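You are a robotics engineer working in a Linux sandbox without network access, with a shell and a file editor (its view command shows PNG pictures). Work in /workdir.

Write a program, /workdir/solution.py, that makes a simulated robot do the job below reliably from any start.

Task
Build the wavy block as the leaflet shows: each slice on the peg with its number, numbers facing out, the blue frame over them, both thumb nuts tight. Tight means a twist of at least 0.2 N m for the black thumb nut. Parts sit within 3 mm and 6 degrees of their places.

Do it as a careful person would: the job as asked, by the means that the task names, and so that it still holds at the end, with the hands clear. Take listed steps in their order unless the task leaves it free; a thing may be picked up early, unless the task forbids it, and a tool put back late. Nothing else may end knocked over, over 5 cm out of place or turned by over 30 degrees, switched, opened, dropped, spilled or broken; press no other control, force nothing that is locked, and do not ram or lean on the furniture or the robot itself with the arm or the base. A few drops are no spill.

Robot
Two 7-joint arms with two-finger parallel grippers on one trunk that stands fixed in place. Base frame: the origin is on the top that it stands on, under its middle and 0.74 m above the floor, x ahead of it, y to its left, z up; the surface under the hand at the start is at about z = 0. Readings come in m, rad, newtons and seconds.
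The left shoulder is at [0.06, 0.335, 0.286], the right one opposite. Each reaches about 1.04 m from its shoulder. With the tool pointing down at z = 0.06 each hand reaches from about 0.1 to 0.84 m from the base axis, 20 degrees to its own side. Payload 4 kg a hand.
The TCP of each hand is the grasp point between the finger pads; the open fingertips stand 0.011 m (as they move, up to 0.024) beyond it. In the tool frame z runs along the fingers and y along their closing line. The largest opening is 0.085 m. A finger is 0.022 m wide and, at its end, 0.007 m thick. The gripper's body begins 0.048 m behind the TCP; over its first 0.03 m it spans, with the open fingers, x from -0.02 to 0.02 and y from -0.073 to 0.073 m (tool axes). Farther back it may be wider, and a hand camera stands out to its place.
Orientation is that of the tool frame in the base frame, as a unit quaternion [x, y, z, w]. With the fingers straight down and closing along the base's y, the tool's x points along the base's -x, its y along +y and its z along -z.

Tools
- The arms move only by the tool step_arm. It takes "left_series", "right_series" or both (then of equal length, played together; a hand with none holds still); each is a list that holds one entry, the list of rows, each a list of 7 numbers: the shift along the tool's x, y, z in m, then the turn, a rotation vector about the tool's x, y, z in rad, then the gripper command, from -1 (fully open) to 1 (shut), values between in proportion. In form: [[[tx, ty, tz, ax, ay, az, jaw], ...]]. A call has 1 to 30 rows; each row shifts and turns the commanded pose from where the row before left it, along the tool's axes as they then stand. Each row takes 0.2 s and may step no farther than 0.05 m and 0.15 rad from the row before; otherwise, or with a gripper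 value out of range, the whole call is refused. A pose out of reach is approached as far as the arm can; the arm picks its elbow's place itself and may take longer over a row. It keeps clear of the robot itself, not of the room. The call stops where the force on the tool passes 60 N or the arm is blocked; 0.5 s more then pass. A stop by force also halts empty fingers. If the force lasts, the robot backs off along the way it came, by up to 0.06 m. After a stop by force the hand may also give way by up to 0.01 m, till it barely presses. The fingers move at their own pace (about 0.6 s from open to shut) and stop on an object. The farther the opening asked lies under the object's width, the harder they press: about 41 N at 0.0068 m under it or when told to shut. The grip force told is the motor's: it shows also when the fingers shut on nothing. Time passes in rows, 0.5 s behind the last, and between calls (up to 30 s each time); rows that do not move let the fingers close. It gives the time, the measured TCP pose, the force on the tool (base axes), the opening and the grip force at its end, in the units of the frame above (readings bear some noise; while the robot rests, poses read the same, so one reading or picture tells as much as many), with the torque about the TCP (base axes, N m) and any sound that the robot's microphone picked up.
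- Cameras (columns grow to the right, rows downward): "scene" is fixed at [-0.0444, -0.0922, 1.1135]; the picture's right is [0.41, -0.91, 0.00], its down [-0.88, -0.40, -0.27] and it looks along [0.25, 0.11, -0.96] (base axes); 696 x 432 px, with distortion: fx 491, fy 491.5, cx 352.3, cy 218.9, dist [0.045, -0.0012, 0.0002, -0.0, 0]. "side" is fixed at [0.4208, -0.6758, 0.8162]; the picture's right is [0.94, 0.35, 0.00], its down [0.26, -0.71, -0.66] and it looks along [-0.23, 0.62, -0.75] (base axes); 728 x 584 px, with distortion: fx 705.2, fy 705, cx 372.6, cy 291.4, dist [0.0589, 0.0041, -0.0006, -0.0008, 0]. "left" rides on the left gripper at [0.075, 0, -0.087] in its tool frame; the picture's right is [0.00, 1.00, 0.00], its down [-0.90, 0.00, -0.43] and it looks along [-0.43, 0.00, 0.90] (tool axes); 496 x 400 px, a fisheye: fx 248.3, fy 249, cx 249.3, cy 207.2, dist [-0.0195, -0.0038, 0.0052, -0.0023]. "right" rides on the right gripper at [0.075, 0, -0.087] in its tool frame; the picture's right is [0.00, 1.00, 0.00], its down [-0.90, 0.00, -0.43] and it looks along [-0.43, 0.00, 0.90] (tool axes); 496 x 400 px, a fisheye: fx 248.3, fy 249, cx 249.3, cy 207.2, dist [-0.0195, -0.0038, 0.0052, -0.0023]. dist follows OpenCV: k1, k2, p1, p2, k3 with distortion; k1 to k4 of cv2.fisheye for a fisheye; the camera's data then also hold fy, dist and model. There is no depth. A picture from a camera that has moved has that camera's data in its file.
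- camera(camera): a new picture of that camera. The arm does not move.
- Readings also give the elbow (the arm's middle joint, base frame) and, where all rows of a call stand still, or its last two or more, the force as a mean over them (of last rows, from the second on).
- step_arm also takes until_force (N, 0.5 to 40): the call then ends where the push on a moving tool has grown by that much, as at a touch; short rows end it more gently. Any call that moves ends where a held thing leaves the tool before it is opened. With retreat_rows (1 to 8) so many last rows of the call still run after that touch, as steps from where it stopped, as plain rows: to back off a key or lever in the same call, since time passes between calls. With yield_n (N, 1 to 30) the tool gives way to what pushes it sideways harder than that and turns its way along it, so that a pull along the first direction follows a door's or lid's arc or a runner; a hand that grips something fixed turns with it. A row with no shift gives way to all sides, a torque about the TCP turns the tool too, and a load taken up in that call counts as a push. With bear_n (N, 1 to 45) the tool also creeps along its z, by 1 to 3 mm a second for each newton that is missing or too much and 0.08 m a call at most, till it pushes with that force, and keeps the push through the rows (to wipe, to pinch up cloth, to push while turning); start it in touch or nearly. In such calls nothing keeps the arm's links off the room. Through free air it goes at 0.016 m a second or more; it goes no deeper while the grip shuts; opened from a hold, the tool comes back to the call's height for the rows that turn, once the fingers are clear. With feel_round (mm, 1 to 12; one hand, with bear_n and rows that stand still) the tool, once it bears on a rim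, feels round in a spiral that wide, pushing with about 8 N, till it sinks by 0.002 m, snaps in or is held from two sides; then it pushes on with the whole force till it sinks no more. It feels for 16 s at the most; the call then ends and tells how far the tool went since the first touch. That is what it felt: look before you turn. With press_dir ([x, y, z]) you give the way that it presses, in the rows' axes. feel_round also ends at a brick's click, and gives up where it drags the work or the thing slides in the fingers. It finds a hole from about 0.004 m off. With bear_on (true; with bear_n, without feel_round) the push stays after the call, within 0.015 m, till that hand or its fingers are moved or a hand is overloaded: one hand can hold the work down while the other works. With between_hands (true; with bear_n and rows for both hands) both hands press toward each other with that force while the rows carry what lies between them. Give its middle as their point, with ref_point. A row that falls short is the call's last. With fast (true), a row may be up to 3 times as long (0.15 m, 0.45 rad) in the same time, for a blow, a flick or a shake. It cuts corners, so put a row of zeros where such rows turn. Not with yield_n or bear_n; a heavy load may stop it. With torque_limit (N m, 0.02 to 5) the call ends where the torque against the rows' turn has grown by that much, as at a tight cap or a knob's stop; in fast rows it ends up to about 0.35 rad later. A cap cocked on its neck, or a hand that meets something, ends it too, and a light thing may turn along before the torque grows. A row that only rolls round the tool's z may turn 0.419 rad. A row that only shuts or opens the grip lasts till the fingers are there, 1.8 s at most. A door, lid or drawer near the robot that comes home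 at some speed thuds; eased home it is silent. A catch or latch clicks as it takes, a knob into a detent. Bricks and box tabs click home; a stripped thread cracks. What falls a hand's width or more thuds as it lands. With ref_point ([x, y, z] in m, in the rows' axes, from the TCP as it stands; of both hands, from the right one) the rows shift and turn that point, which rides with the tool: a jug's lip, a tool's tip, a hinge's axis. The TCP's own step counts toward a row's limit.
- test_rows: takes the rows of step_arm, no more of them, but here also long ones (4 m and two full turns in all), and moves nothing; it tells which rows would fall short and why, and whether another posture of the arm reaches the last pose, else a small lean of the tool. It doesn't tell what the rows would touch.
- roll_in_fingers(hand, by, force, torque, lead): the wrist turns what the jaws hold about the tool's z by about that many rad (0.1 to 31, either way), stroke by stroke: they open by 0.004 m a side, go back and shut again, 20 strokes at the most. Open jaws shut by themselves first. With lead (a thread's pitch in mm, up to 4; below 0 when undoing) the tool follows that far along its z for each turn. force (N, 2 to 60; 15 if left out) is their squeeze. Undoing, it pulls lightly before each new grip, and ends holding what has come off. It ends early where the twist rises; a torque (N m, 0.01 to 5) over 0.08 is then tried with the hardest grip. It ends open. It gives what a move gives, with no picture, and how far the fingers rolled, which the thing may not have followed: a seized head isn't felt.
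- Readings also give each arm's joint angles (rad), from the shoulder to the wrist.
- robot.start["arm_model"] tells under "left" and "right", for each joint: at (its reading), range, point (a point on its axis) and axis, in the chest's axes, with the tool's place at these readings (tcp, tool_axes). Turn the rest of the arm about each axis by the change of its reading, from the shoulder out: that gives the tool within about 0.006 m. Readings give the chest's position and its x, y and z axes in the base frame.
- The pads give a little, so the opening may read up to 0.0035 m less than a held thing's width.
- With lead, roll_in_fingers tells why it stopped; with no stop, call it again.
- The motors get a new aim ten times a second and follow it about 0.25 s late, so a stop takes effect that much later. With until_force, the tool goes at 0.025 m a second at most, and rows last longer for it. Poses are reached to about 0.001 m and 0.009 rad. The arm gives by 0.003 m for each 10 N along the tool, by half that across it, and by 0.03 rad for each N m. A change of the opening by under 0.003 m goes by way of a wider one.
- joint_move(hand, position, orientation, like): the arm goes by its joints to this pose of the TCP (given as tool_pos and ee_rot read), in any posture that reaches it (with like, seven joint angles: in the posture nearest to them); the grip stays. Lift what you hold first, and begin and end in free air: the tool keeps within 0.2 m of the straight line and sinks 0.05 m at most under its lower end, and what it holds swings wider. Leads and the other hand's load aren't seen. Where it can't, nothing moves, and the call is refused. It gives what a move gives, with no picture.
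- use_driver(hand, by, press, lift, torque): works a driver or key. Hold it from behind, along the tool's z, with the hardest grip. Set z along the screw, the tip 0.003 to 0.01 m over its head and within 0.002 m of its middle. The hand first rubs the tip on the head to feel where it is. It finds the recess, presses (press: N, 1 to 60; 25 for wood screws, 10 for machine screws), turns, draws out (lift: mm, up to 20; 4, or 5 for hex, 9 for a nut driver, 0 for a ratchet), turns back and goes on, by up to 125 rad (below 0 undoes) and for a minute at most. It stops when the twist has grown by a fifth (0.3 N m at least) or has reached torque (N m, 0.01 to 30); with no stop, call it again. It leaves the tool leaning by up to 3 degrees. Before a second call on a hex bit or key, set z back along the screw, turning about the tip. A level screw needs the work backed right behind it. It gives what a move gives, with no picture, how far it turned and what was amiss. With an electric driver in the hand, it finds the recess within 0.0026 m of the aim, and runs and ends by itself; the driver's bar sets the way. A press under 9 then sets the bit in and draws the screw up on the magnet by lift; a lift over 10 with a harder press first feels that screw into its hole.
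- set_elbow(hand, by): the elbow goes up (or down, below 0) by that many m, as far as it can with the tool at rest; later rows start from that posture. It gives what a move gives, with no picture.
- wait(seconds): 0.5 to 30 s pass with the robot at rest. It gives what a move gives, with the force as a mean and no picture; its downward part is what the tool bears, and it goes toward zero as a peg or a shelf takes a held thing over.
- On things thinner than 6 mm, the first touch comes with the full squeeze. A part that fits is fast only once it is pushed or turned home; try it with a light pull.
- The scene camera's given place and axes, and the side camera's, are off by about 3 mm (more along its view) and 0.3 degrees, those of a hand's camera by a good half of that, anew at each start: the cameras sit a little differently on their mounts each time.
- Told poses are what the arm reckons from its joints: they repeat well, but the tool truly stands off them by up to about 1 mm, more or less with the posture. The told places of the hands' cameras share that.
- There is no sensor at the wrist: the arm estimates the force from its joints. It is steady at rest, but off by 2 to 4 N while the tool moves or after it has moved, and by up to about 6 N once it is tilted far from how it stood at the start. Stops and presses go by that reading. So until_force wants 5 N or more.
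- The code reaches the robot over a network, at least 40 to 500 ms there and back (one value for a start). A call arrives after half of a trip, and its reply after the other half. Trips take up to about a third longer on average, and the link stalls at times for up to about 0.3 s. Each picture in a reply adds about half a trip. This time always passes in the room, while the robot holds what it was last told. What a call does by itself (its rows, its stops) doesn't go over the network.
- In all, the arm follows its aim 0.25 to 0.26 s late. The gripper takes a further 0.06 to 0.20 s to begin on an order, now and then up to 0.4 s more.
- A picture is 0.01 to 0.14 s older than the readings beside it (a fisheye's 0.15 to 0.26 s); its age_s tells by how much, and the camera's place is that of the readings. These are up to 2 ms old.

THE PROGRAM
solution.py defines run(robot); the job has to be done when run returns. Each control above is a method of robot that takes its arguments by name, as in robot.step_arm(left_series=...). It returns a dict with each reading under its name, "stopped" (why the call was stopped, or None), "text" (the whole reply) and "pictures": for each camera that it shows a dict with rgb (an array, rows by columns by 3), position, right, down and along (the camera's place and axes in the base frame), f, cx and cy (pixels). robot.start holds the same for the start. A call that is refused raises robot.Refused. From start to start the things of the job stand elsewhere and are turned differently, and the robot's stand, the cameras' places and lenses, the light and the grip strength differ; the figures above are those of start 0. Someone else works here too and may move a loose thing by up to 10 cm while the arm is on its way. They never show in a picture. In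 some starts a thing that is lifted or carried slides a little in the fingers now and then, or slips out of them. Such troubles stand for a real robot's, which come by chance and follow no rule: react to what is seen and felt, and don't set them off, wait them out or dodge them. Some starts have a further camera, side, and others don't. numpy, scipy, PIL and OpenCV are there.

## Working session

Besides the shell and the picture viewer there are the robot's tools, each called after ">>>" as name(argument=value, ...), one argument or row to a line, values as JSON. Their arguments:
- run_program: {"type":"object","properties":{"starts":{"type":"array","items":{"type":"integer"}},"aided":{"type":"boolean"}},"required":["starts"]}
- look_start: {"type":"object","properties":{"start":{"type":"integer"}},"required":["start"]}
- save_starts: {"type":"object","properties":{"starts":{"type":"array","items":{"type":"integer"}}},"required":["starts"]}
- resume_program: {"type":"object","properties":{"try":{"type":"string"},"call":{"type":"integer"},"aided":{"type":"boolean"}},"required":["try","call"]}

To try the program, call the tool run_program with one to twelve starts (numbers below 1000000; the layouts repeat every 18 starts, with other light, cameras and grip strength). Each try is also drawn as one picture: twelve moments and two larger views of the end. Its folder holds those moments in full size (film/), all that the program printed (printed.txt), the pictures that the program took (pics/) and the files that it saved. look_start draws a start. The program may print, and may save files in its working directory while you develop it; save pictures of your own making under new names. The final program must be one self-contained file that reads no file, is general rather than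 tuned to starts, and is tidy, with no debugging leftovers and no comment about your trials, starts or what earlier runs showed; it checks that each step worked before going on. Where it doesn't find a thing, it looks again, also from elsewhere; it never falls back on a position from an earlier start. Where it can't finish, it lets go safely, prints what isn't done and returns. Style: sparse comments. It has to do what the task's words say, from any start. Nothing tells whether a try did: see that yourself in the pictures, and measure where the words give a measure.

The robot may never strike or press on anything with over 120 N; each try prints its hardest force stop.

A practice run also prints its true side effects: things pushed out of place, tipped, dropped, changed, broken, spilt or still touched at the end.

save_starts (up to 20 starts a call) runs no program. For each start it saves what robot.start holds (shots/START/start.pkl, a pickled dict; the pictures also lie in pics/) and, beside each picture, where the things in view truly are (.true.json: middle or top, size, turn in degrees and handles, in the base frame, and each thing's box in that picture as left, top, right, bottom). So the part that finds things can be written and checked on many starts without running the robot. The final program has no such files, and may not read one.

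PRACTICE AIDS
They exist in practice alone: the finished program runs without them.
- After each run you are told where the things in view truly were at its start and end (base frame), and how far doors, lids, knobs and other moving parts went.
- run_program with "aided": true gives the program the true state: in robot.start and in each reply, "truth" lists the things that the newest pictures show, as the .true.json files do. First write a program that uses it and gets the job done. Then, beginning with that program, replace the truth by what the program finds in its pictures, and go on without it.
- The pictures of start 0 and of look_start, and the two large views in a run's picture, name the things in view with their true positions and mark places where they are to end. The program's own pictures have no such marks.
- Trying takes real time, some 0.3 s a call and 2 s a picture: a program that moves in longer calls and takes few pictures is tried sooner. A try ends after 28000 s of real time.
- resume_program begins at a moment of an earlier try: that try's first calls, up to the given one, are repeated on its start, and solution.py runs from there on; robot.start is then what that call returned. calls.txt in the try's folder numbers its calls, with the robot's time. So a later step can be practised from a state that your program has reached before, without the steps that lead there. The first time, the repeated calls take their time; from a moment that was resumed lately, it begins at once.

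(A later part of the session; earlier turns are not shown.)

>>> run_program(
  starts=[0],
  aided=true,
)

```text
start 0: the program ran to its end; ended at 135 s after 69 calls; force stops 0; side effects: none; picture: runs/005_start0/film.png
truly, at the start (base frame, m): block slice middle [0.488, -0.202, 0.026], turned 75.0 degrees; block slice middle [0.113, 0.08, 0.022], turned -122.0 degrees; block slice middle [0.194, -0.174, 0.029], turned 64.0 degrees; block slice middle [0.347, 0.303, 0.034], turned -67.0 degrees; block slice middle [0.435, -0.287, 0.035], turned 168.0 degrees; block slice middle [0.281, -0.225, 0.034], turned -123.0 degrees; block slice middle [0.334, 0.42, 0.029], turned -28.0 degrees; block slice middle [0.202, 0.449, 0.027], turned 51.0 degrees; blue clamp frame middle [0.423, 0.06, 0.007], turned -88.0 degrees; black thumb nut middle [0.199, 0.213, 0.008], turned -46.0 degrees; black thumb nut middle [0.176, -0.241, 0.008], turned -80.0 degrees; leaflet middle [0.583, 0.048, 0.133], turned -90.0 degrees; filament spool middle [0.605, -0.41, 0.033], turned 90.0 degrees
truly, at the end (base frame, m): block slice middle [0.29, 0.125, 0.038], turned -90.0 degrees; block slice middle [0.113, 0.08, 0.022], turned -122.0 degrees; block slice middle [0.194, -0.174, 0.029], turned 64.0 degrees; block slice middle [0.347, 0.303, 0.034], turned -67.0 degrees; block slice middle [0.435, -0.287, 0.035], turned 168.0 degrees; block slice middle [0.281, -0.225, 0.034], turned -123.0 degrees; block slice middle [0.334, 0.42, 0.029], turned -28.0 degrees; block slice middle [0.202, 0.449, 0.027], turned 51.0 degrees; blue clamp frame middle [0.423, 0.06, 0.007], turned -88.0 degrees; black thumb nut middle [0.199, 0.213, 0.008], turned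 -46.0 degrees; black thumb nut middle [0.176, -0.241, 0.008], turned -80.0 degrees; filament spool middle [0.605, -0.41, 0.033], turned 90.0 degrees; filament spool middle [0.605, 0.53, 0.033], turned 90.0 degrees
0.4  
   #55 113.6 joint_move right  p=[0.2917, 0.1154, 0.1342] F=[0.6, -0.8, -1.0] M=[0.03, 0.01, 0.27] w=0.0521 g=40.6  
   picture p023 right
in hand [ -0.976   -0.3334  -1.0072  -0.2417 -10.2925  -4.5304] 0.8599293503619676 80.0
plate [ 0.1059 -0.4321 -0.1743  0.0314 -0.0149 -0.1682] 0.866058208597805 153.9 cam-aim [ 0.2462 -1.0967  0.6576  0.0047 -2.2229  3.0523]
   #57 117.3 step_arm right {'until_force': 10} p=[0.2917, 0.1149, 0.0637] F=[0.8, -0.5, -2.7] M=[-0.05, 0.16, 0.03] w=0.0521 g=40.9  
   picture p024 right
in hand [-0.4976 -0.3516 -0.0637 -9.3955 -1.7098  0.6624] 0.8487783121693999 71.0
plate [-0.4021 -0.1618  0.2191  1.005   0.6272 -0.3862] 0.8481368054935157 147.60000000000002 cam-aim [ 0.2404 -1.2627 -0.2703  1.3559  2.8246  0.6864]
   #59 118.4 step_arm right  p=[0.2899, 0.1194, 0.0609] F=[0.9, -1.1, -1.3] M=[0.21, 0.13, 0.3] w=0.0521 g=39.9  
   picture p025 right
in hand [-0.6143 -0.3524 -0.3045 -8.1968 -4.7744 -0.6811] 0.809434566785198 75.0
plate [-0.1229 -0.5105 -0.3052  1.091   1.2054  0.1246] 0.8405190019253415 145.70000000000005 cam-aim [ 0.1324 -0.7587  0.0098  4.5643  1.8583 -4.5377]
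error [-0.548  -0.0228 10.9671  4.3416 -2.7129  3.3486]
   #61 120.2 step_arm right {'until_force': 8} p=[0.2904, 0.1202, 0.0499] F=[1.4, -1.3, 6.2] M=[-0.09, 0.51, 0.24] w=0.0521 g=41.3  
height [-1.2196 -1.2793 -0.1555 -2.1093 -1.0462  3.0491]
   picture p026 right
in hand [ -0.6196  -0.4521  -0.2037 -11.1652  -3.0568   5.1253] 0.8091593555648192 73.0
plate [-0.0042 -0.5749  0.0775  0.8735  0.1169 -0.3267] 0.8358579905084076 137.8 cam-aim [-0.161  -1.2729 -3.2662 -1.0333  2.0387 -4.6811]
error [-0.9356  0.1828  0.0362 -3.9993 -0.1173  9.7832]
   #63 122.0 step_arm right  p=[0.2904, 0.1201, 0.0498] F=[-0.1, -0.4, 0.0] M=[-0.02, 0.04, 0.0] w=0.0655 g=0.1  
   #64 123.2 step_arm right  p=[0.2902, 0.1198, 0.1164] F=[0.2, 0.4, -2.4] M=[-0.2, 0.04, 0.09] w=0.0655 g=0.0  
   picture p027 right
seated [ 0.0637  0.1085 -0.8816  3.8311  4.149  -0.0876] 0.7943791275667423 104.0
   #66 132.2 joint_move right  p=[0.3503, -0.3603, 0.2994] F=[-1.6, -1.8, -1.2] M=[0.24, -0.2, 0.14] w=0.0655 g=0.1  
   #67 133.3 step_arm left  p=[0.3498, 0.4499, 0.3001] F=[0.3, 0.0, 0.6] M=[0.01, 0.06, -0.07] w=0.0745 g=0.1  
posture 2 None
   #68 134.4 joint_move left  p=[0.3498, 0.4499, 0.3001] F=[0.2, 0.2, 0.6] M=[0.0, 0.04, -0.07] w=0.0745 g=0.1  
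   #69 135.4 step_arm right  p=[0.3503, -0.36, 0.2998] F=[-0.3, -0.7, 0.0] M=[-0.07, 0.05, 0.19] w=0.0748 g=0.1  
posture 3 None
```

```bash
cd /workdir; R=$(ls -d runs/* | tail -1); grep -v "picture p" $R/printed.txt | sed -e 's/ M=\[[^]]*\]//' | awk '!/joint_move/' | cut -c1-220 | awk 'NR>30 || !/#/'
```

```text
left [ 0.2896  0.06    0.0115 -0.0001 -0.0001 -1.5712] [-0.9049 -1.3223  0.441   1.9262 -0.0745  0.0584] 0.8984225619940088
aim [289.9584  80.0217  71.5   ] told [ 0.0416  0.2783 -0.4   ] cam [-0.5138  0.1528  0.264 ] seen [-0.4033  0.2891  0.1474]
aim [290.2584  80.0217  71.5   ] told [-0.2584  0.2783 -0.3   ] cam [-0.8194  0.1528  0.2639] seen [-0.734   0.1961  0.1897]
aim [290.5584  80.0217  71.5   ] told [-0.5584  0.2783 -0.3   ] cam [-1.1232  0.1528  0.2639] seen [-1.012   0.1973  0.182 ]
aim [290.8584  80.0217  71.5   ] told [ 0.4416 -0.2217 -0.1   ] cam [-0.7612 -0.1964  0.1075] seen [-0.46   -0.0224  0.1269]
aim [291.1584  80.0217  71.5   ] told [-0.3584 -0.2217  0.    ] cam [-0.9285 -0.2239  0.284 ] seen [-0.8717 -0.2546  0.3611]
aim [290.8584  80.0217  71.5   ] told [-0.0584 -0.2217  0.    ] cam [-0.6428 -0.216   0.2907] seen [-0.5746 -0.2502  0.319 ]
aim [290.5584  80.0217  71.5   ] told [ 0.2416 -0.2217  0.    ] cam [-0.3384 -0.216   0.2907] seen [-0.2842 -0.2629  0.3245]
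aim [290.2584  80.0217  71.5   ] told [ 0.5416 -0.2217  0.    ] cam [-0.0384 -0.216   0.2907] seen [ 0.0329 -0.2694  0.3271]
aim [289.9584  80.0217  71.5   ] told [-0.2584 -0.7217 -0.2   ] cam [-0.8092 -0.8356  0.174 ] seen [-0.5642 -0.745   0.1511]
aim [289.9584  80.3217  71.5   ] told [-0.4584  0.2783 -0.1   ] cam [-0.9398  0.0645  0.2739] seen [-1.0369 -0.0345  0.2172]
aim [289.9584  80.6217  71.5   ] told [-0.3584 -0.2217  0.    ] cam [-0.936  -0.2355  0.2739] seen [-1.0009 -0.3941  0.2882]
aim [289.9584  80.9217  71.5   ] told [ 0.5416 -0.1217 -0.1   ] cam [-0.1428 -0.1355  0.2739] seen [ 0.0037 -0.2511  0.2893]
aim [289.9584  81.2217  71.5   ] told [ 0.4416 -0.4217 -0.1   ] cam [-0.1276 -0.4337  0.2756] seen [-0.1202 -0.5574  0.2038]
right [ 0.2917  0.0593  0.0115 -0.0001 -0.0001 -1.5713] [ 0.1846  0.1126  2.1639 -0.9776  2.3043  1.0857] 0.8777947358077663
   #48 92.5 step_arm right  p=[0.2894, 0.04, 0.1314] F=[0.8, -0.4, -0.8] w=0.0739 g=0.1  
posture 1 (array([ 0.2972,  0.537 ,  0.    ,  1.7643, -0.    ,  0.8403,  1.0118]), np.float64(0.10437633927052149))
fit [-0.5057 -0.9145 -0.3019 -0.5744 -0.7515 -2.1319] 0.867423475592963 106.0
   #51 96.4 step_arm right  p=[0.4896, -0.1986, 0.0877] F=[-0.9, -0.3, -2.3] w=0.0745 g=0.2  
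   #52 99.0 step_arm right {'until_force': 10} p=[0.4896, -0.1976, 0.0377] F=[-1.0, -0.1, -0.4] w=0.0739 g=0.0  
   #53 100.8 step_arm right  p=[0.4895, -0.1977, 0.038] F=[0.3, -0.4, -0.8] w=0.0521 g=40.3  
   #54 102.2 step_arm right  p=[0.4896, -0.1983, 0.1284] F=[0.6, -1.5, -2.4] w=0.0521 g=40.4  
in hand [ -0.976   -0.3334  -1.0072  -0.2417 -10.2925  -4.5304] 0.8599293503619676 80.0
plate [ 0.1059 -0.4321 -0.1743  0.0314 -0.0149 -0.1682] 0.866058208597805 153.9 cam-aim [ 0.2462 -1.0967  0.6576  0.0047 -2.2229  3.0523]
   #57 117.3 step_arm right {'until_force': 10} p=[0.2917, 0.1149, 0.0637] F=[0.8, -0.5, -2.7] w=0.0521 g=40.9  
in hand [-0.4976 -0.3516 -0.0637 -9.3955 -1.7098  0.6624] 0.8487783121693999 71.0
plate [-0.4021 -0.1618  0.2191  1.005   0.6272 -0.3862] 0.8481368054935157 147.60000000000002 cam-aim [ 0.2404 -1.2627 -0.2703  1.3559  2.8246  0.6864]
   #59 118.4 step_arm right  p=[0.2899, 0.1194, 0.0609] F=[0.9, -1.1, -1.3] w=0.0521 g=39.9  
in hand [-0.6143 -0.3524 -0.3045 -8.1968 -4.7744 -0.6811] 0.809434566785198 75.0
plate [-0.1229 -0.5105 -0.3052  1.091   1.2054  0.1246] 0.8405190019253415 145.70000000000005 cam-aim [ 0.1324 -0.7587  0.0098  4.5643  1.8583 -4.5377]
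error [-0.548  -0.0228 10.9671  4.3416 -2.7129  3.3486]
   #61 120.2 step_arm right {'until_force': 8} p=[0.2904, 0.1202, 0.0499] F=[1.4, -1.3, 6.2] w=0.0521 g=41.3  
height [-1.2196 -1.2793 -0.1555 -2.1093 -1.0462  3.0491]
in hand [ -0.6196  -0.4521  -0.2037 -11.1652  -3.0568   5.1253] 0.8091593555648192 73.0
plate [-0.0042 -0.5749  0.0775  0.8735  0.1169 -0.3267] 0.8358579905084076 137.8 cam-aim [-0.161  -1.2729 -3.2662 -1.0333  2.0387 -4.6811]
error [-0.9356  0.1828  0.0362 -3.9993 -0.1173  9.7832]
   #63 122.0 step_arm right  p=[0.2904, 0.1201, 0.0498] F=[-0.1, -0.4, 0.0] w=0.0655 g=0.1  
   #64 123.2 step_arm right  p=[0.2902, 0.1198, 0.1164] F=[0.2, 0.4, -2.4] w=0.0655 g=0.0  
seated [ 0.0637  0.1085 -0.8816  3.8311  4.149  -0.0876] 0.7943791275667423 104.0
   #67 133.3 step_arm left  p=[0.3498, 0.4499, 0.3001] F=[0.3, 0.0, 0.6] w=0.0745 g=0.1  
posture 2 None
   #69 135.4 step_arm right  p=[0.3503, -0.36, 0.2998] F=[-0.3, -0.7, 0.0] w=0.0748 g=0.1  
posture 3 None
```

```bash
cd /workdir && ls -la . src runs && cat build.sh && cat src/a_core.py src/b_arm.py
```

```text
.:
total 160
drwxr-xr-x  9 agent agent  4096 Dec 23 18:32 .
drwxr-xr-x 22 root  root   4096 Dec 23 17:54 ..
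-rw-r--r--  1 agent agent  3249 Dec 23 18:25 ba1.pkl
-rw-r--r--  1 agent agent  2731 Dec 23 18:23 ba1.py
-rw-r--r--  1 agent agent 10315 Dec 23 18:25 ba2.pkl
-rw-r--r--  1 agent agent  2710 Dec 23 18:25 ba2.py
-rwxr-xr-x  1 agent agent   403 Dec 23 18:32 build.sh
-rw-r--r--  1 agent agent  2098 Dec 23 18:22 dev.py
-rw-r--r--  1 agent agent  4123 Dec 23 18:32 exp1.py
-rw-r--r--  1 agent agent  4315 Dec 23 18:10 exp_lib.py
-rw-r--r--  1 agent agent  2312 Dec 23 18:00 lib0.py
-rw-r--r--  1 agent agent  1296 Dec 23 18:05 mont.py
drwxr-xr-x  3 agent agent  4096 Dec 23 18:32 old
drwxr-xr-x  2 agent agent  4096 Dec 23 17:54 pics
drwxr-xr-x  6 agent agent  4096 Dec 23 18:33 runs
drwxr-xr-x 20 agent agent  4096 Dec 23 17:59 shots
-rw-r--r--  1 agent agent 40787 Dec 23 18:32 solution.py
drwxr-xr-x  2 agent agent  4096 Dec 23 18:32 src
drwxr-xr-x  3 agent agent  4096 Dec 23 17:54 start0
-rw-r--r--  1 agent agent   613 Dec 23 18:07 t1.py
-rw-r--r--  1 agent agent   998 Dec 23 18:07 t2.py
-rw-r--r--  1 agent agent  1087 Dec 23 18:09 t3.py
-rw-r--r--  1 agent agent   355 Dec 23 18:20 t4.py
-rw-r--r--  1 agent agent  1051 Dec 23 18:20 t5.py
-rw-r--r--  1 agent agent  1757 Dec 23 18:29 t6.py
-rw-r--r--  1 agent agent  2150 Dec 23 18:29 t7.py
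drwxr-xr-x  2 agent agent  4096 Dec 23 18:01 v

runs:
total 24
drwxr-xr-x 6 agent agent 4096 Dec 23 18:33 .
drwxr-xr-x 9 agent agent 4096 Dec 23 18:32 ..
drwxr-xr-x 4 agent agent 4096 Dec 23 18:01 002_start0
drwxr-xr-x 4 agent agent 4096 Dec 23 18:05 003_start0
drwxr-xr-x 4 agent agent 4096 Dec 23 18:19 004_start0
drwxr-xr-x 4 agent agent 4096 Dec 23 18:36 005_start0

src:
total 52
drwxr-xr-x 2 agent agent  4096 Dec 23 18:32 .
drwxr-xr-x 9 agent agent  4096 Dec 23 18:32 ..
-rw-r--r-- 1 agent agent  3998 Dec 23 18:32 a_core.py
-rw-r--r-- 1 agent agent  5392 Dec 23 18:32 b_arm.py
-rw-r--r-- 1 agent agent  7991 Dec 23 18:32 c_shapes.py
-rw-r--r-- 1 agent agent  6978 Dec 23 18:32 d_fit.py
-rw-r--r-- 1 agent agent 10886 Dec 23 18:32 f_rig.py
-rw-r--r-- 1 agent agent  1407 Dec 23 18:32 z_debug.py
#!/bin/bash
# build.sh [final] | build.sh dev | build.sh exp file
cd /workdir
python3 - "$@" <<'PY'
import sys,glob
a=sys.argv[1:]
fs=sorted(glob.glob('src/[a-y]_*.py'))
if a[0] in('dev','exp'): fs+=['src/z_debug.py']
if a[0]=='exp': fs+=a[1:]
open('solution.py','w').write('\n\n'.join(open(f).read().rstrip('\n')+'\n' for f in fs))
PY
python3 -c "exec(open('solution.py').read())" && wc -l solution.py
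import itertools

import cv2
import numpy as np
from scipy import ndimage
from scipy.spatial.transform import Rotation

HANDS = ("left", "right")
X, Y, Z = np.eye(3)
MM = 1e-3


# ---------------------------------------------------------------- rigid motions

def turn(vector):
    return Rotation.from_rotvec(vector).as_matrix()


def pose(position=(0, 0, 0), axes=None):
    T = np.eye(4)
    T[:3, 3] = position
    if axes is not None:
        T[:3, :3] = axes
    return T


def twist(six):
    return pose(six[:3], turn(six[3:]))


def untwist(T):
    return np.r_[T[:3, 3], Rotation.from_matrix(T[:3, :3]).as_rotvec()]


def inv(T):
    return pose(-T[:3, :3].T @ T[:3, 3], T[:3, :3].T)


def apply(T, points):
    return np.asarray(points, float) @ T[:3, :3].T + T[:3, 3]


def flat(x, y, yaw, z=0.0):
    return pose((x, y, z), turn(Z * yaw))


def yaw_of(T):
    return float(np.arctan2(T[1, 0], T[0, 0]))


def raised(T, height):
    return pose(Z * height) @ T


def backed(T, distance):
    return T @ pose(-Z * distance)


def gap(A, B):
    six = untwist(inv(A) @ B)
    return np.linalg.norm(six[:3]), np.linalg.norm(six[3:])


def wrap(angle):
    return (angle + np.pi) % (2 * np.pi) - np.pi


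def unit(v):
    return v / (np.linalg.norm(v, axis=-1, keepdims=True) + 1e-12)


def tool_down(position, yaw):
    """The tool pointing down, with its x (the camera's side) toward yaw."""
    return pose(position, turn(Z * yaw) @ np.diag([1.0, -1.0, -1.0]))


# ---------------------------------------------------------------- cameras

class View:
    def __init__(self, picture):
        self.rgb = np.ascontiguousarray(picture["rgb"], np.uint8)
        self.height, self.width = self.rgb.shape[:2]
        axes = np.c_[picture["right"], picture["down"], picture["along"]]
        self.told = pose(picture["position"], Rotation.from_matrix(axes).as_matrix())
        self.T = self.told
        self.focal = np.array([picture["f"], picture.get("fy", picture["f"])], float)
        self.centre = np.array([picture["cx"], picture["cy"]], float)
        self.dist = np.r_[np.ravel(picture.get("dist", [])), np.zeros(5)][:5]
        self.fisheye = picture.get("model") == "fisheye"

    @property
    def eye(self):
        return self.T[:3, 3]

    def bend(self, angle):
        k, a2 = self.dist, angle * angle
        return angle * (1 + a2 * (k[0] + a2 * (k[1] + a2 * (k[2] + a2 * k[3]))))

    def lens(self, c):
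        if self.fisheye:
            r = np.hypot(c[..., 0], c[..., 1]) + 1e-12
            angle = np.minimum(np.arctan2(r, c[..., 2]), 1.45)
            xy = c[..., :2] * (self.bend(angle) / r)[..., None]
        else:
            k1, k2, p1, p2, k3 = self.dist
            x, y = np.moveaxis(np.clip(c[..., :2] / np.maximum(c[..., 2:], 1e-3), -2, 2), -1, 0)
            r2 = x * x + y * y
            scale = 1 + r2 * (k1 + r2 * (k2 + r2 * k3))
            xy = np.stack([x * scale + 2 * p1 * x * y + p2 * (r2 + 2 * x * x),
                           y * scale + p1 * (r2 + 2 * y * y) + 2 * p2 * x * y], -1)
        return xy * self.focal + self.centre

    def project(self, points):
        return self.lens((np.asarray(points, float) - self.eye) @ self.T[:3, :3])

    def rays(self, pixels):
        pixels = np.asarray(pixels, float)
        xy = (pixels - self.centre) / self.focal
        if self.fisheye:
            r = np.linalg.norm(xy, axis=-1, keepdims=True) + 1e-12
            angle = r.copy()
            for _ in range(6):
                angle = np.minimum(angle + r - self.bend(angle), 1.45)
            c = np.concatenate([xy / r * np.sin(angle), np.cos(angle)], -1)
        else:
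            c = np.concatenate([xy, np.ones_like(xy[..., :1])], -1)
            for _ in range(8):
                c[..., :2] += (pixels - self.lens(c)) / self.focal
        return unit(c) @ self.T[:3, :3].T

    def on_level(self, pixels, height):
        d = self.rays(pixels)
        return self.eye + d * ((height - self.eye[2]) / np.minimum(d[..., 2:], -1e-3))
# ---------------------------------------------------------------- arms

CAMERA_IN_TOOL = pose((0.075, 0, -0.0876), Rotation.from_matrix(
    np.c_[[0, 1, 0], [-0.903, 0, -0.4296], [-0.4296, 0, 0.903]]).as_matrix())
WIDEST = 0.085


def finger_reach(opening):
    """How far the fingertips stand beyond the TCP."""
    return np.sqrt(0.0571 ** 2 - (opening / 2 - 0.0049) ** 2) - 0.032


def hand_balls(opening):
    """The hand as rows of x, y, z, radius in the tool frame."""
    tip, half = finger_reach(opening), opening / 2
    balls = [(0, 0, -0.068, 0.021), (0, 0, -0.112, 0.044), (0, 0, -0.165, 0.042), (0, 0, -0.215, 0.04),
             (0, 0, -0.262, 0.042), (0.081, 0, -0.099, 0.025), (0.055, 0, -0.16, 0.024)]
    for s in (-1, 1):
        for x in (-0.0075, 0, 0.0075):
            balls += [(x, s * (half + 0.0037), tip - 0.004, 0.004), (x, s * (half + 0.0045), tip - 0.011, 0.0045)]
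        for x in (-0.005, 0.005):
            balls += [(x, s * (half + 0.007), tip - 0.021, 0.007), (x, s * (half + 0.009), tip - 0.032, 0.009)]
        balls += [(0, s * (half + 0.014), tip - 0.047, 0.016), (0, s * (0.6 * half + 0.029), -0.066, 0.02),
                  (0, s * 0.025, -0.069, 0.021), (0, s * 0.045, -0.092, 0.024), (0.052, s * 0.03, -0.16, 0.022),
                  (0, s * 0.015, -0.31, 0.047)]
    return np.array(balls)


def spin(axis, angles):
    K = np.cross(np.eye(3), axis)
    angles = np.asarray(angles)[..., None, None]
    return np.eye(3) + np.sin(angles) * K + (1 - np.cos(angles)) * (K @ K)


class Arm:
    def __init__(self, model, chest):
        points, axes = np.array(model["point"], float), unit(np.array(model["axis"], float))
        tool = pose(model["tcp"], np.array(model["tool_axes"]).T)
        for i, angle in enumerate(model["at"]):
            back = pose(points[i]) @ pose(axes=turn(-axes[i] * angle)) @ pose(-points[i])
            points[i + 1:], axes[i + 1:] = apply(back, points[i + 1:]), axes[i + 1:] @ back[:3, :3].T
            tool = back @ tool
        self.points, self.axes = points + chest, np.round(axes)
        self.signs = self.axes.sum(1)
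        self.tool = pose(tool[:3, 3] + chest, np.round(tool[:3, :3]))
        self.range = np.array(model["range"], float)
        self.shoulder = self.points[1]
        self.upper = self.points[3, 2] - self.points[1, 2]
        self.fore = self.points[5, 2] - self.points[3, 2]
        self.wrist = self.tool[2, 3] - self.points[5, 2]

    def forward(self, q):
        """Tool poses and the places of the joints for rows of joint angles."""
        q = np.atleast_2d(q)
        R, t = np.tile(np.eye(3), (len(q), 1, 1)), np.zeros((len(q), 3))
        joints = []
        for i, point in enumerate(self.points):
            joints.append(R @ point + t)
            R = R @ spin(self.axes[i], q[:, i])
            t = joints[-1] - R @ point
        T = np.tile(np.eye(4), (len(q), 1, 1))
        T[:, :3, :3], T[:, :3, 3] = R @ self.tool[:3, :3], R @ self.tool[:3, 3] + t
        return T, np.stack(joints, 1)

    def inverse(self, T, swivel=0.0, flip=False):
        """Elbow-up joint angles for rows of tool poses, and how far each is inside the arm's limits."""
        T = np.reshape(T, (-1, 4, 4))
        wrist = T[:, :3, 3] - T[:, :3, 2] * self.wrist
        aim, q = wrist - self.shoulder, np.zeros((len(T), 7))
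        q[:, 2] = swivel * self.signs[2]
        for _ in range(4):
            bend = ((aim ** 2).sum(1) - self.upper ** 2 - self.fore ** 2) / (2 * self.upper * self.fore)
            q[:, 3] = np.arccos(np.clip(bend, -1, 1))
            out = self.fore * np.sin(q[:, 3])
            vx, vy, vz = out * np.cos(q[:, 2]), out * np.sin(q[:, 2]), self.upper + self.fore * np.cos(q[:, 3])
            slope = np.arccos(np.clip(aim[:, 2] / np.hypot(vx, vz), -1, 1))
            q[:, 1] = slope - np.arctan2(vx, vz)
            q[:, 0] = wrap(np.arctan2(aim[:, 1], aim[:, 0]) - np.arctan2(vy, np.hypot(vx, vz) * np.sin(slope)))
            reached, joints = self.forward(q * self.signs)
            miss = wrist - joints[:, 5]
            aim = aim + miss
        W = self.tool[:3, :3] @ reached[:, :3, :3].transpose(0, 2, 1) @ T[:, :3, :3] @ self.tool[:3, :3].T
        side = np.where(flip, -1.0, 1.0)
        q[:, 5] = side * np.arccos(np.clip(W[:, 2, 2], -1, 1))
        q[:, 4] = np.arctan2(side * W[:, 1, 2], side * W[:, 0, 2])
        q[:, 6] = np.arctan2(side * W[:, 2, 1], -side * W[:, 2, 0])
        q = q * self.signs
        return q, np.where(np.linalg.norm(miss, axis=1) < 0.001, self.slack(q), -1.0)

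    def slack(self, q):
        room = np.minimum(q - self.range[:, 0], self.range[:, 1] - q)
        return np.minimum(room.min(-1), q[..., 3] - 0.3)

    def balls(self, q, opening, load=None):
        """Centres and radii of balls that cover the forearm, the hand and its load; the upper arm's come first."""
        T, joints = self.forward(q)
        part = np.linspace(0, 1, 8)[:, None]
        upper = joints[:, 1:2] * (1 - part) + joints[:, 3:4] * part
        fore = joints[:, 3:4] * (1 - part[1:]) + joints[:, 5:6] * part[1:]
        hand = hand_balls(opening) if load is None else np.r_[hand_balls(opening), load]
        centres = hand[:, :3] @ T[:, :3, :3].transpose(0, 2, 1) + T[:, None, :3, 3]
        return np.concatenate([upper, fore, centres], 1), np.r_[np.full(8, 0.058), np.full(7, 0.05), hand[:, 3]]


UPPER_BALLS, ARM_BALLS = 8, 15
```

```bash
cd /workdir && cat src/c_shapes.py src/d_fit.py
```

```text
# ---------------------------------------------------------------- the parts, in mm in their own frames

PITCH, STUD, STUD_TOP, PEG_TOP, FOOT, PLATE_TOP = 18.6, 114.1, 30.0, 8.4, 8.0, 11.5
FRAME_HEIGHT, NUT_HEIGHT, NUT_RADIUS, NUT_BOSS = 13.6, 15.0, 12.8, 5.0
# Height of each slice's top at its left edge, middle and right edge: on the numbered end, then on the far end.
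SLICE_TOPS = {1: ((50.2, 45.5, 41.7), (47.0, 43.1, 40.9)), 2: ((41.5, 40.4, 41.9), (41.0, 41.7, 44.8)),
              3: ((42.2, 46.6, 52.0), (45.0, 50.3, 57.0)), 4: ((52.5, 58.0, 62.0), (57.8, 64.2, 68.3)),
              5: ((62.2, 63.6, 62.5), (68.4, 69.7, 68.1)), 6: ((62.3, 59.2, 55.1), (67.9, 63.6, 58.1)),
              7: ((54.8, 51.2, 49.4), (57.6, 52.6, 48.9)), 8: ((49.3, 50.0, 53.3), (48.6, 47.6, 49.7))}


class Shape:
    """Points along a part's edges, with the faces that meet there, and the boxes that make up its bulk."""

    def __init__(self):
        self.rows, self.boxes = [], []

    def curve(self, points, face_a, face_b, weight=1.0, polarity=0):
        points = np.asarray(points, float)
        count = len(points) - 1
        faces = [np.broadcast_to(unit(np.asarray(f, float)), (count, 3)) for f in (face_a, face_b)]
        self.rows.append(np.c_[(points[1:] + points[:-1]) / 2 * MM, unit(np.diff(points, axis=0)), *faces,
                               np.full(count, weight), np.full(count, polarity)])

    def line(self, a, b, face_a, face_b, count, **how):
        self.curve(np.linspace(a, b, count + 3)[1:-1], face_a, face_b, **how)

    def ring(self, centre, radius, face, outward=1, count=20, **how):
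        angle = np.linspace(0, 2 * np.pi, count + 1)
        spokes = np.c_[np.cos(angle), np.sin(angle), 0 * angle]
        side = unit(spokes[1:] + spokes[:-1])
        self.curve(centre + radius / np.cos(np.pi / count) * spokes, face if face is not None else side,
                   outward * side, **how)

    def outline(self, low, high, z, face, counts, outward=1, sides=range(4), **how):
        corners = [(low[0], low[1], z), (high[0], low[1], z), (high[0], high[1], z), (low[0], high[1], z)]
        for i in sides:
            side = outward * (-Y, X, Y, -X)[i]
            self.line(corners[i], corners[(i + 1) % 4], side if face is None else face, side, counts[i % 2], **how)

    def solid(self, low, high):
        self.boxes.append((np.array(low) * MM, np.array(high) * MM))

    def done(self, hull=None):
        rows = np.concatenate(self.rows)
        self.points, self.along, self.face_a, self.face_b = (rows[:, i:i + 3] for i in (0, 3, 6, 9))
        self.weight, self.polarity = rows[:, 12], rows[:, 13]
        self.boxes = np.array(self.boxes)
        self.hull = self.boxes if hull is None else np.array(hull) * MM
        self.low, self.high = self.hull[:, 0].min(0), self.hull[:, 1].max(0)
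        self.middle = (self.low + self.high) / 2
        balls = []
        for low, high in self.hull:
            cell = (high - low) / np.ceil((high - low) / 0.0185)
            centres = itertools.product(*(np.arange(a + c / 2, b, c) for a, b, c in zip(low, high, cell)))
            balls += [(*centre, 0.42 * np.linalg.norm(cell)) for centre in centres]
        self.balls = np.array(balls)
        return self


def plate_shape():
    """Origin in the middle of the top, x toward peg 8, the labels on the side of -y."""
    s = Shape()
    s.outline((-155.1, -60.1), (155.1, 60.1), 0, Z, (40, 16), weight=0.5)
    s.outline((-155.1, -60.1), (155.1, 60.1), -10.6, None, (30, 12), weight=0.25)
    s.solid((-155, -60, -PLATE_TOP), (155, 60, 0))
    for x in (np.arange(8) - 3.5) * PITCH:
        s.outline((x - 7.45, -56.55), (x + 7.45, -41.5), 0.8, Z, (4, 3), polarity=1, sides=(0, 2))
        s.outline((x - 7.45, -56.55), (x + 7.45, -41.5), 0.8, Z, (4, 3), polarity=1, sides=(1, 3), weight=0.5)
        s.outline((x - 3.5, 1.4), (x + 3.5, 14.6), PEG_TOP, Z, (2, 4), weight=0.4)
        s.solid((x - 3.5, 1.4, 0), (x + 3.5, 14.6, PEG_TOP))
    for x in (-STUD, STUD):
        s.ring((x, 0, 7.75), 8.9, Z)
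        s.solid((x - 3, -3, 0), (x + 3, 3, STUD_TOP))
        s.solid((x - 6.3, -6.3, 0), (x + 6.3, 6.3, 7.7))
    return s.done()


def frame_shape():
    s = Shape()
    for z, face, weight in ((FRAME_HEIGHT, Z, 1.0), (0.3, -Z, 0.5)):
        s.outline((-85.1, -37.8), (85.1, 37.8), z, face, (30, 0), sides=(0, 2), weight=weight)
        s.outline((-75.6, -27.2), (75.6, 27.2), z, face, (26, 10), outward=-1, weight=weight)
        for k in (-1, 1):
            s.line((k * 130, -16, z), (k * 130, 16, z), face, k * X, 8, weight=weight)
            s.ring((k * STUD, 0, z), 3.6, face, outward=-1, count=12, weight=weight if z > 1 else 0)
            for j in (-1, 1):
                s.line((k * 85.1, j * 16, z), (k * 85.1, j * 37.8, z), face, k * X, 5, weight=weight)
                s.line((k * 85.1, j * 16, z), (k * 130, j * 16, z), face, j * Y, 8, weight=weight)
    for k in (-1, 1):
        for a, b in (((-85.1, k * 27.2), (85.1, k * 37.8)), ((k * 75.6, -37.8), (k * 85.1, 37.8)),
                     ((k * 84, -16), (k * 130, 16))):
            s.solid((*np.minimum(a, b), 0.3), (*np.maximum(a, b), FRAME_HEIGHT))
    return s.done()


def nut_shape():
    s = Shape()
    s.ring((0, 0, NUT_HEIGHT), NUT_RADIUS - 0.2, Z, count=36)
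    s.ring((0, 0, NUT_HEIGHT), 3.0, Z, outward=-1, count=12)
    s.ring((0, 0, NUT_BOSS), NUT_RADIUS - 0.2, -Z, count=36, weight=0.5)
    for a, b in ((11.4, 4.7), (8.7, 8.7), (4.7, 11.4)):
        s.solid((-a, -b, NUT_BOSS), (a, b, NUT_HEIGHT))
    return s.done([((-12.5, -12.5, 0), (12.5, 12.5, NUT_HEIGHT))])


def slice_shape(number):
    """Origin in the middle of the bottom, x toward the next slice, the number on the side of -y."""
    s = Shape()
    x = np.linspace(-9, 9, 8)
    curves = [np.polyfit([-9, 0, 9], heights, 2) for heights in SLICE_TOPS[number]]
    tops = {-1: np.polyval(curves[0], x), 1: np.polyval(curves[1], x)}
    rise = (tops[1] - tops[-1]) / 52
    for j in (-1, 1):
        slope = np.diff(tops[j]) / np.diff(x)
        s.curve(np.c_[x, np.full(8, j * 26), tops[j]], np.c_[-slope, -rise[1:], np.ones(7)], j * Y)
        for k, end in ((-1, 0), (1, -1)):
            s.line((k * 9, j * 26, FOOT), (k * 9, j * 26, tops[j][end]), k * X, j * Y, 12)
            s.line((k * 9, j * 34.1, 0), (k * 9, j * 34.1, FOOT), k * X, j * Y, 2)
            for z, face in ((FOOT - 0.3, Z), (0, -Z)):
                s.line((k * 9, j * 26, z), (k * 9, j * 34.1, z), face, k * X, 2)
        for z, face in ((FOOT - 0.3, Z), (0, -Z)):
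            s.line((-9, j * 34.1, z), (9, j * 34.1, z), face, j * Y, 5)
    for k, end in ((-1, 0), (1, -1)):
        slope = np.diff(tops[-1] + tops[1])[end] / np.diff(x)[end] / 2
        s.line((k * 9, -26, tops[-1][end]), (k * 9, 26, tops[1][end]), (-slope, -rise[end], 1), k * X, 14)
        s.line((k * 9, -26, 0), (k * 9, 26, 0), -Z, k * X, 16)
    feet = (-9, -34.1, 0), (9, 34.1, FOOT - 0.3)
    s.solid(*feet)
    for a, b in ((0, 2), (2, 5), (5, 7)):
        s.solid((x[a], -26, 0), (x[b], 26, min(tops[-1][a:b + 1].min(), tops[1][a:b + 1].min())))

    def top(x, y):
        return np.c_[x, y, np.polyval(curves[0], x) * (26 - y) / 52 + np.polyval(curves[1], x) * (26 + y) / 52] * MM

    x = np.linspace(-6.5, 6.5, 9)
    s.red_line = top(x, 15.1 * np.sin(2 * np.pi * (x + (number - 4.5) * PITCH) / 56.1 + 0.6))
    s.roof = top(*np.array(list(itertools.product((-5, 0, 5), np.linspace(-22, 22, 9)))).T)
    return s.done([feet, ((-9, -26, 0), (9, 26, np.max(SLICE_TOPS[number])))])


def leaflet_shape():
    """Origin in the middle of the board's lower edge, y up along its face."""
    s = Shape()
    s.outline((-210, 0), (210, 297), 0, Z, (24, 20), sides=(0, 1, 3))
    s.solid((-210, 0, -4), (210, 297, 0))
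    return s.done()


PLATE, FRAME, NUT, LEAFLET = plate_shape(), frame_shape(), nut_shape(), leaflet_shape()
SLICES = {number: slice_shape(number) for number in SLICE_TOPS}
LEAFLET_LEAN = pose((0, 0, 0.002), turn(X * 1.09))
# ---------------------------------------------------------------- fitting a part's edges to pictures

GAMMA = 2.2


def behind_boxes(eye, points, boxes, grow):
    """Whether the sight line from the eye to each point passes through one of the boxes."""
    way = (points - eye)[:, None, None]
    hits = (np.stack([boxes[:, 0] - grow, boxes[:, 1] + grow], 1) - eye) / np.where(np.abs(way) < 1e-9, 1e-9, way)
    enter, leave = hits.min(2).max(-1), hits.max(2).min(-1)
    return ((enter < leave) & (leave > 0) & (enter < 1)).any(1)


def behind_balls(eye, points, balls):
    way = points - eye
    length = np.linalg.norm(way, axis=1, keepdims=True)
    to_ball = balls[:, :3] - eye
    ahead = (way / length) @ to_ball.T
    along = np.clip(ahead, 0, length)
    return ((to_ball ** 2).sum(1) - 2 * along * ahead + along ** 2 < balls[:, 3] ** 2).any(1)


class Picture(View):
    def __init__(self, picture, balls, hand=None):
        super().__init__(picture)
        self.hand, self.tool = hand, self.told @ inv(CAMERA_IN_TOOL)
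        self.balls = balls[np.linalg.norm(balls[:, :3] - self.eye, axis=1) > balls[:, 3] + 0.002]
        self.light = cv2.GaussianBlur((self.rgb.astype(np.float32) / 255) ** GAMMA, (0, 0), 0.6)

    def shows(self, points, others=()):
        uv = self.project(points)
        ahead = unit(points - self.eye) @ self.T[:3, 2]
        seen = (uv > 4).all(1) & (uv < [self.width - 5, self.height - 5]).all(1) & (ahead > 0.56)
        seen &= ~behind_balls(self.eye, points, self.balls)
        for shape, T in others:
            back = inv(T)
            seen &= ~behind_boxes(apply(back, self.eye), apply(back, points), shape.hull, 0.001)
        return seen

    def edges(self, shape, T, reach, others=()):
        """Looks across each visible edge point of the shape for the nearest strong step in the picture."""
        eye = apply(inv(T), self.eye)
        sight = unit(eye - shape.points)
        a, b = (sight * shape.face_a).sum(1), (sight * shape.face_b).sum(1)
        seen = (np.maximum(a, b) > 0.08) & ~behind_boxes(eye, shape.points, shape.boxes, -0.0004)
        seen &= self.shows(apply(T, shape.points), others)
        index = np.flatnonzero(seen & (shape.weight > 0))
        points = shape.points[index]
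        if not len(index):
            return Edges(self, index, points, *np.zeros((2, 0, 2)), *np.zeros((3, 0)))
        uv = self.project(apply(T, points))
        along = unit(self.project(apply(T, points + 1e-4 * shape.along[index])) - uv)
        normal = np.c_[along[:, 1], -along[:, 0]]
        steps = np.arange(-reach - 1.5, reach + 1.6, 0.5)
        profile = 0
        for side in (-1.0, 0.0, 1.0):
            at = (uv[:, None] + steps[:, None] * normal[:, None] + side * along[:, None]).astype(np.float32)
            profile = profile + cv2.remap(self.light, at[..., 0], at[..., 1], cv2.INTER_CUBIC,
                                          borderMode=cv2.BORDER_REPLICATE) / 3
        slope, steps = (profile[:, 3:] - profile[:, :-3]) / 1.5, (steps[3:] + steps[:-3]) / 2
        level = (profile[:, 3:] + profile[:, :-3]) / 2 + 0.1 ** GAMMA
        grey = slope.mean(2)
        tint = slope - level * (grey / level.mean(2))[..., None]
        strength = np.sqrt(grey ** 2 + 4 * (tint ** 2).sum(2))
        strength[grey * shape.polarity[index, None] < 0] = 0
        gain = 180 / GAMMA * np.maximum(level.mean(2), 1e-3) ** (0.5 / GAMMA - 1)
        middle = strength[:, 1:-1]
        peaks = (middle >= strength[:, :-2]) & (middle > strength[:, 2:])
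        liking = peaks * np.sqrt(np.minimum(middle * gain[:, 1:-1], 40)) * np.exp(-0.5 * (steps[1:-1] / (0.7 * reach)) ** 2)
        best, row = liking.argmax(1), np.arange(len(index))
        before, at, after = (strength[row, best + i] for i in range(3))
        offset = steps[best + 1] + 0.25 * (before - after) / np.minimum(before - 2 * at + after, -1e-9)
        found = np.clip((at * gain[row, best + 1] - 2.0) / 6, 0, 1) * (liking[row, best] > 0)
        offset = np.where(found > 0, offset, 0)
        return Edges(self, index, points, normal, uv + offset[:, None] * normal, found, shape.weight[index], offset)


class Edges:
    def __init__(self, picture, index, points, normal, pixels, found, weight, offset):
        self.picture, self.index, self.points, self.normal, self.pixels = picture, index, points, normal, pixels
        self.found, self.weight, self.offset = found, weight, offset

    def miss(self, T):
        return ((self.picture.project(apply(T, self.points)) - self.pixels) * self.normal).sum(1)


def descend(residuals, weights, tolerance, start, spread, rounds=2):
    """Robust Gauss-Newton steps; each unknown is drawn toward zero with the given spread."""
    x = start
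    for _ in range(rounds):
        r = residuals(x)
        J = np.array([(residuals(x + step) - r) / 1e-5 for step in 1e-5 * np.eye(len(x))])
        w = weights / (1 + (r / tolerance) ** 2) ** 2
        x = x - np.linalg.solve((J * w) @ J.T + np.diag(spread ** -2.0), (J * w) @ r + x / spread ** 2)
    return x


def support(edges, T):
    """The share of the visible edge points that lie on an edge of the picture, and how many there are."""
    weight = sum(e.weight.sum() for e in edges)
    hits = sum((e.weight * e.found * np.exp(-(e.miss(T) / 0.9) ** 2)).sum() for e in edges)
    return hits / (weight + 3), weight


ON_TABLE = np.array([0.02, 0.02, 0.0006, 0.006, 0.006, 0.3])
ANYHOW = np.array([0.01, 0.01, 0.01, 0.2, 0.2, 0.2])


def fit(shape, T, pictures, spread, reaches=(5, 3, 2, 1.5), others=(), axes=None):
    """The pose near T at which the shape's edges lie best on the pictures, with its support."""
    anchor = pose(apply(T, shape.middle), axes)
    local, x = inv(anchor) @ T, np.zeros(6)
    for reach in reaches:
        edges = [p.edges(shape, T, reach, others) for p in pictures]

        def residuals(y):
            moved = anchor @ twist(y) @ local
            return np.concatenate([e.miss(moved) for e in edges])

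        x = descend(residuals, np.concatenate([e.found * e.weight for e in edges]), 0.4 * reach, x, spread)
        T = anchor @ twist(x) @ local
    return T, *support(edges, T)


def fit_mount(T, pictures, others):
    """The plate's pose and the hand camera's true seat on its mount, from pictures taken at several turns."""
    x, start = np.zeros(12), T
    spread = np.array([0.01, 0.01, 0.0002, 0.001, 0.001, 0.05, 0.002, 0.002, 0.002, 0.002, 0.002, 0.002])

    def place(y):
        for p in pictures:
            p.T = p.told @ twist(y[6:])
        return start @ twist(y[:6])

    for reach in (7, 5, 3, 2, 1.5, 1.5):
        edges = [p.edges(PLATE, place(x), reach, others) for p in pictures]

        def residuals(y):
            moved = place(y)
            return np.concatenate([e.miss(moved) for e in edges])

        x = descend(residuals, np.concatenate([e.found * e.weight for e in edges]), 0.4 * reach, x, spread)
    return place(x), twist(x[6:]), support(edges, place(x))[0]
```

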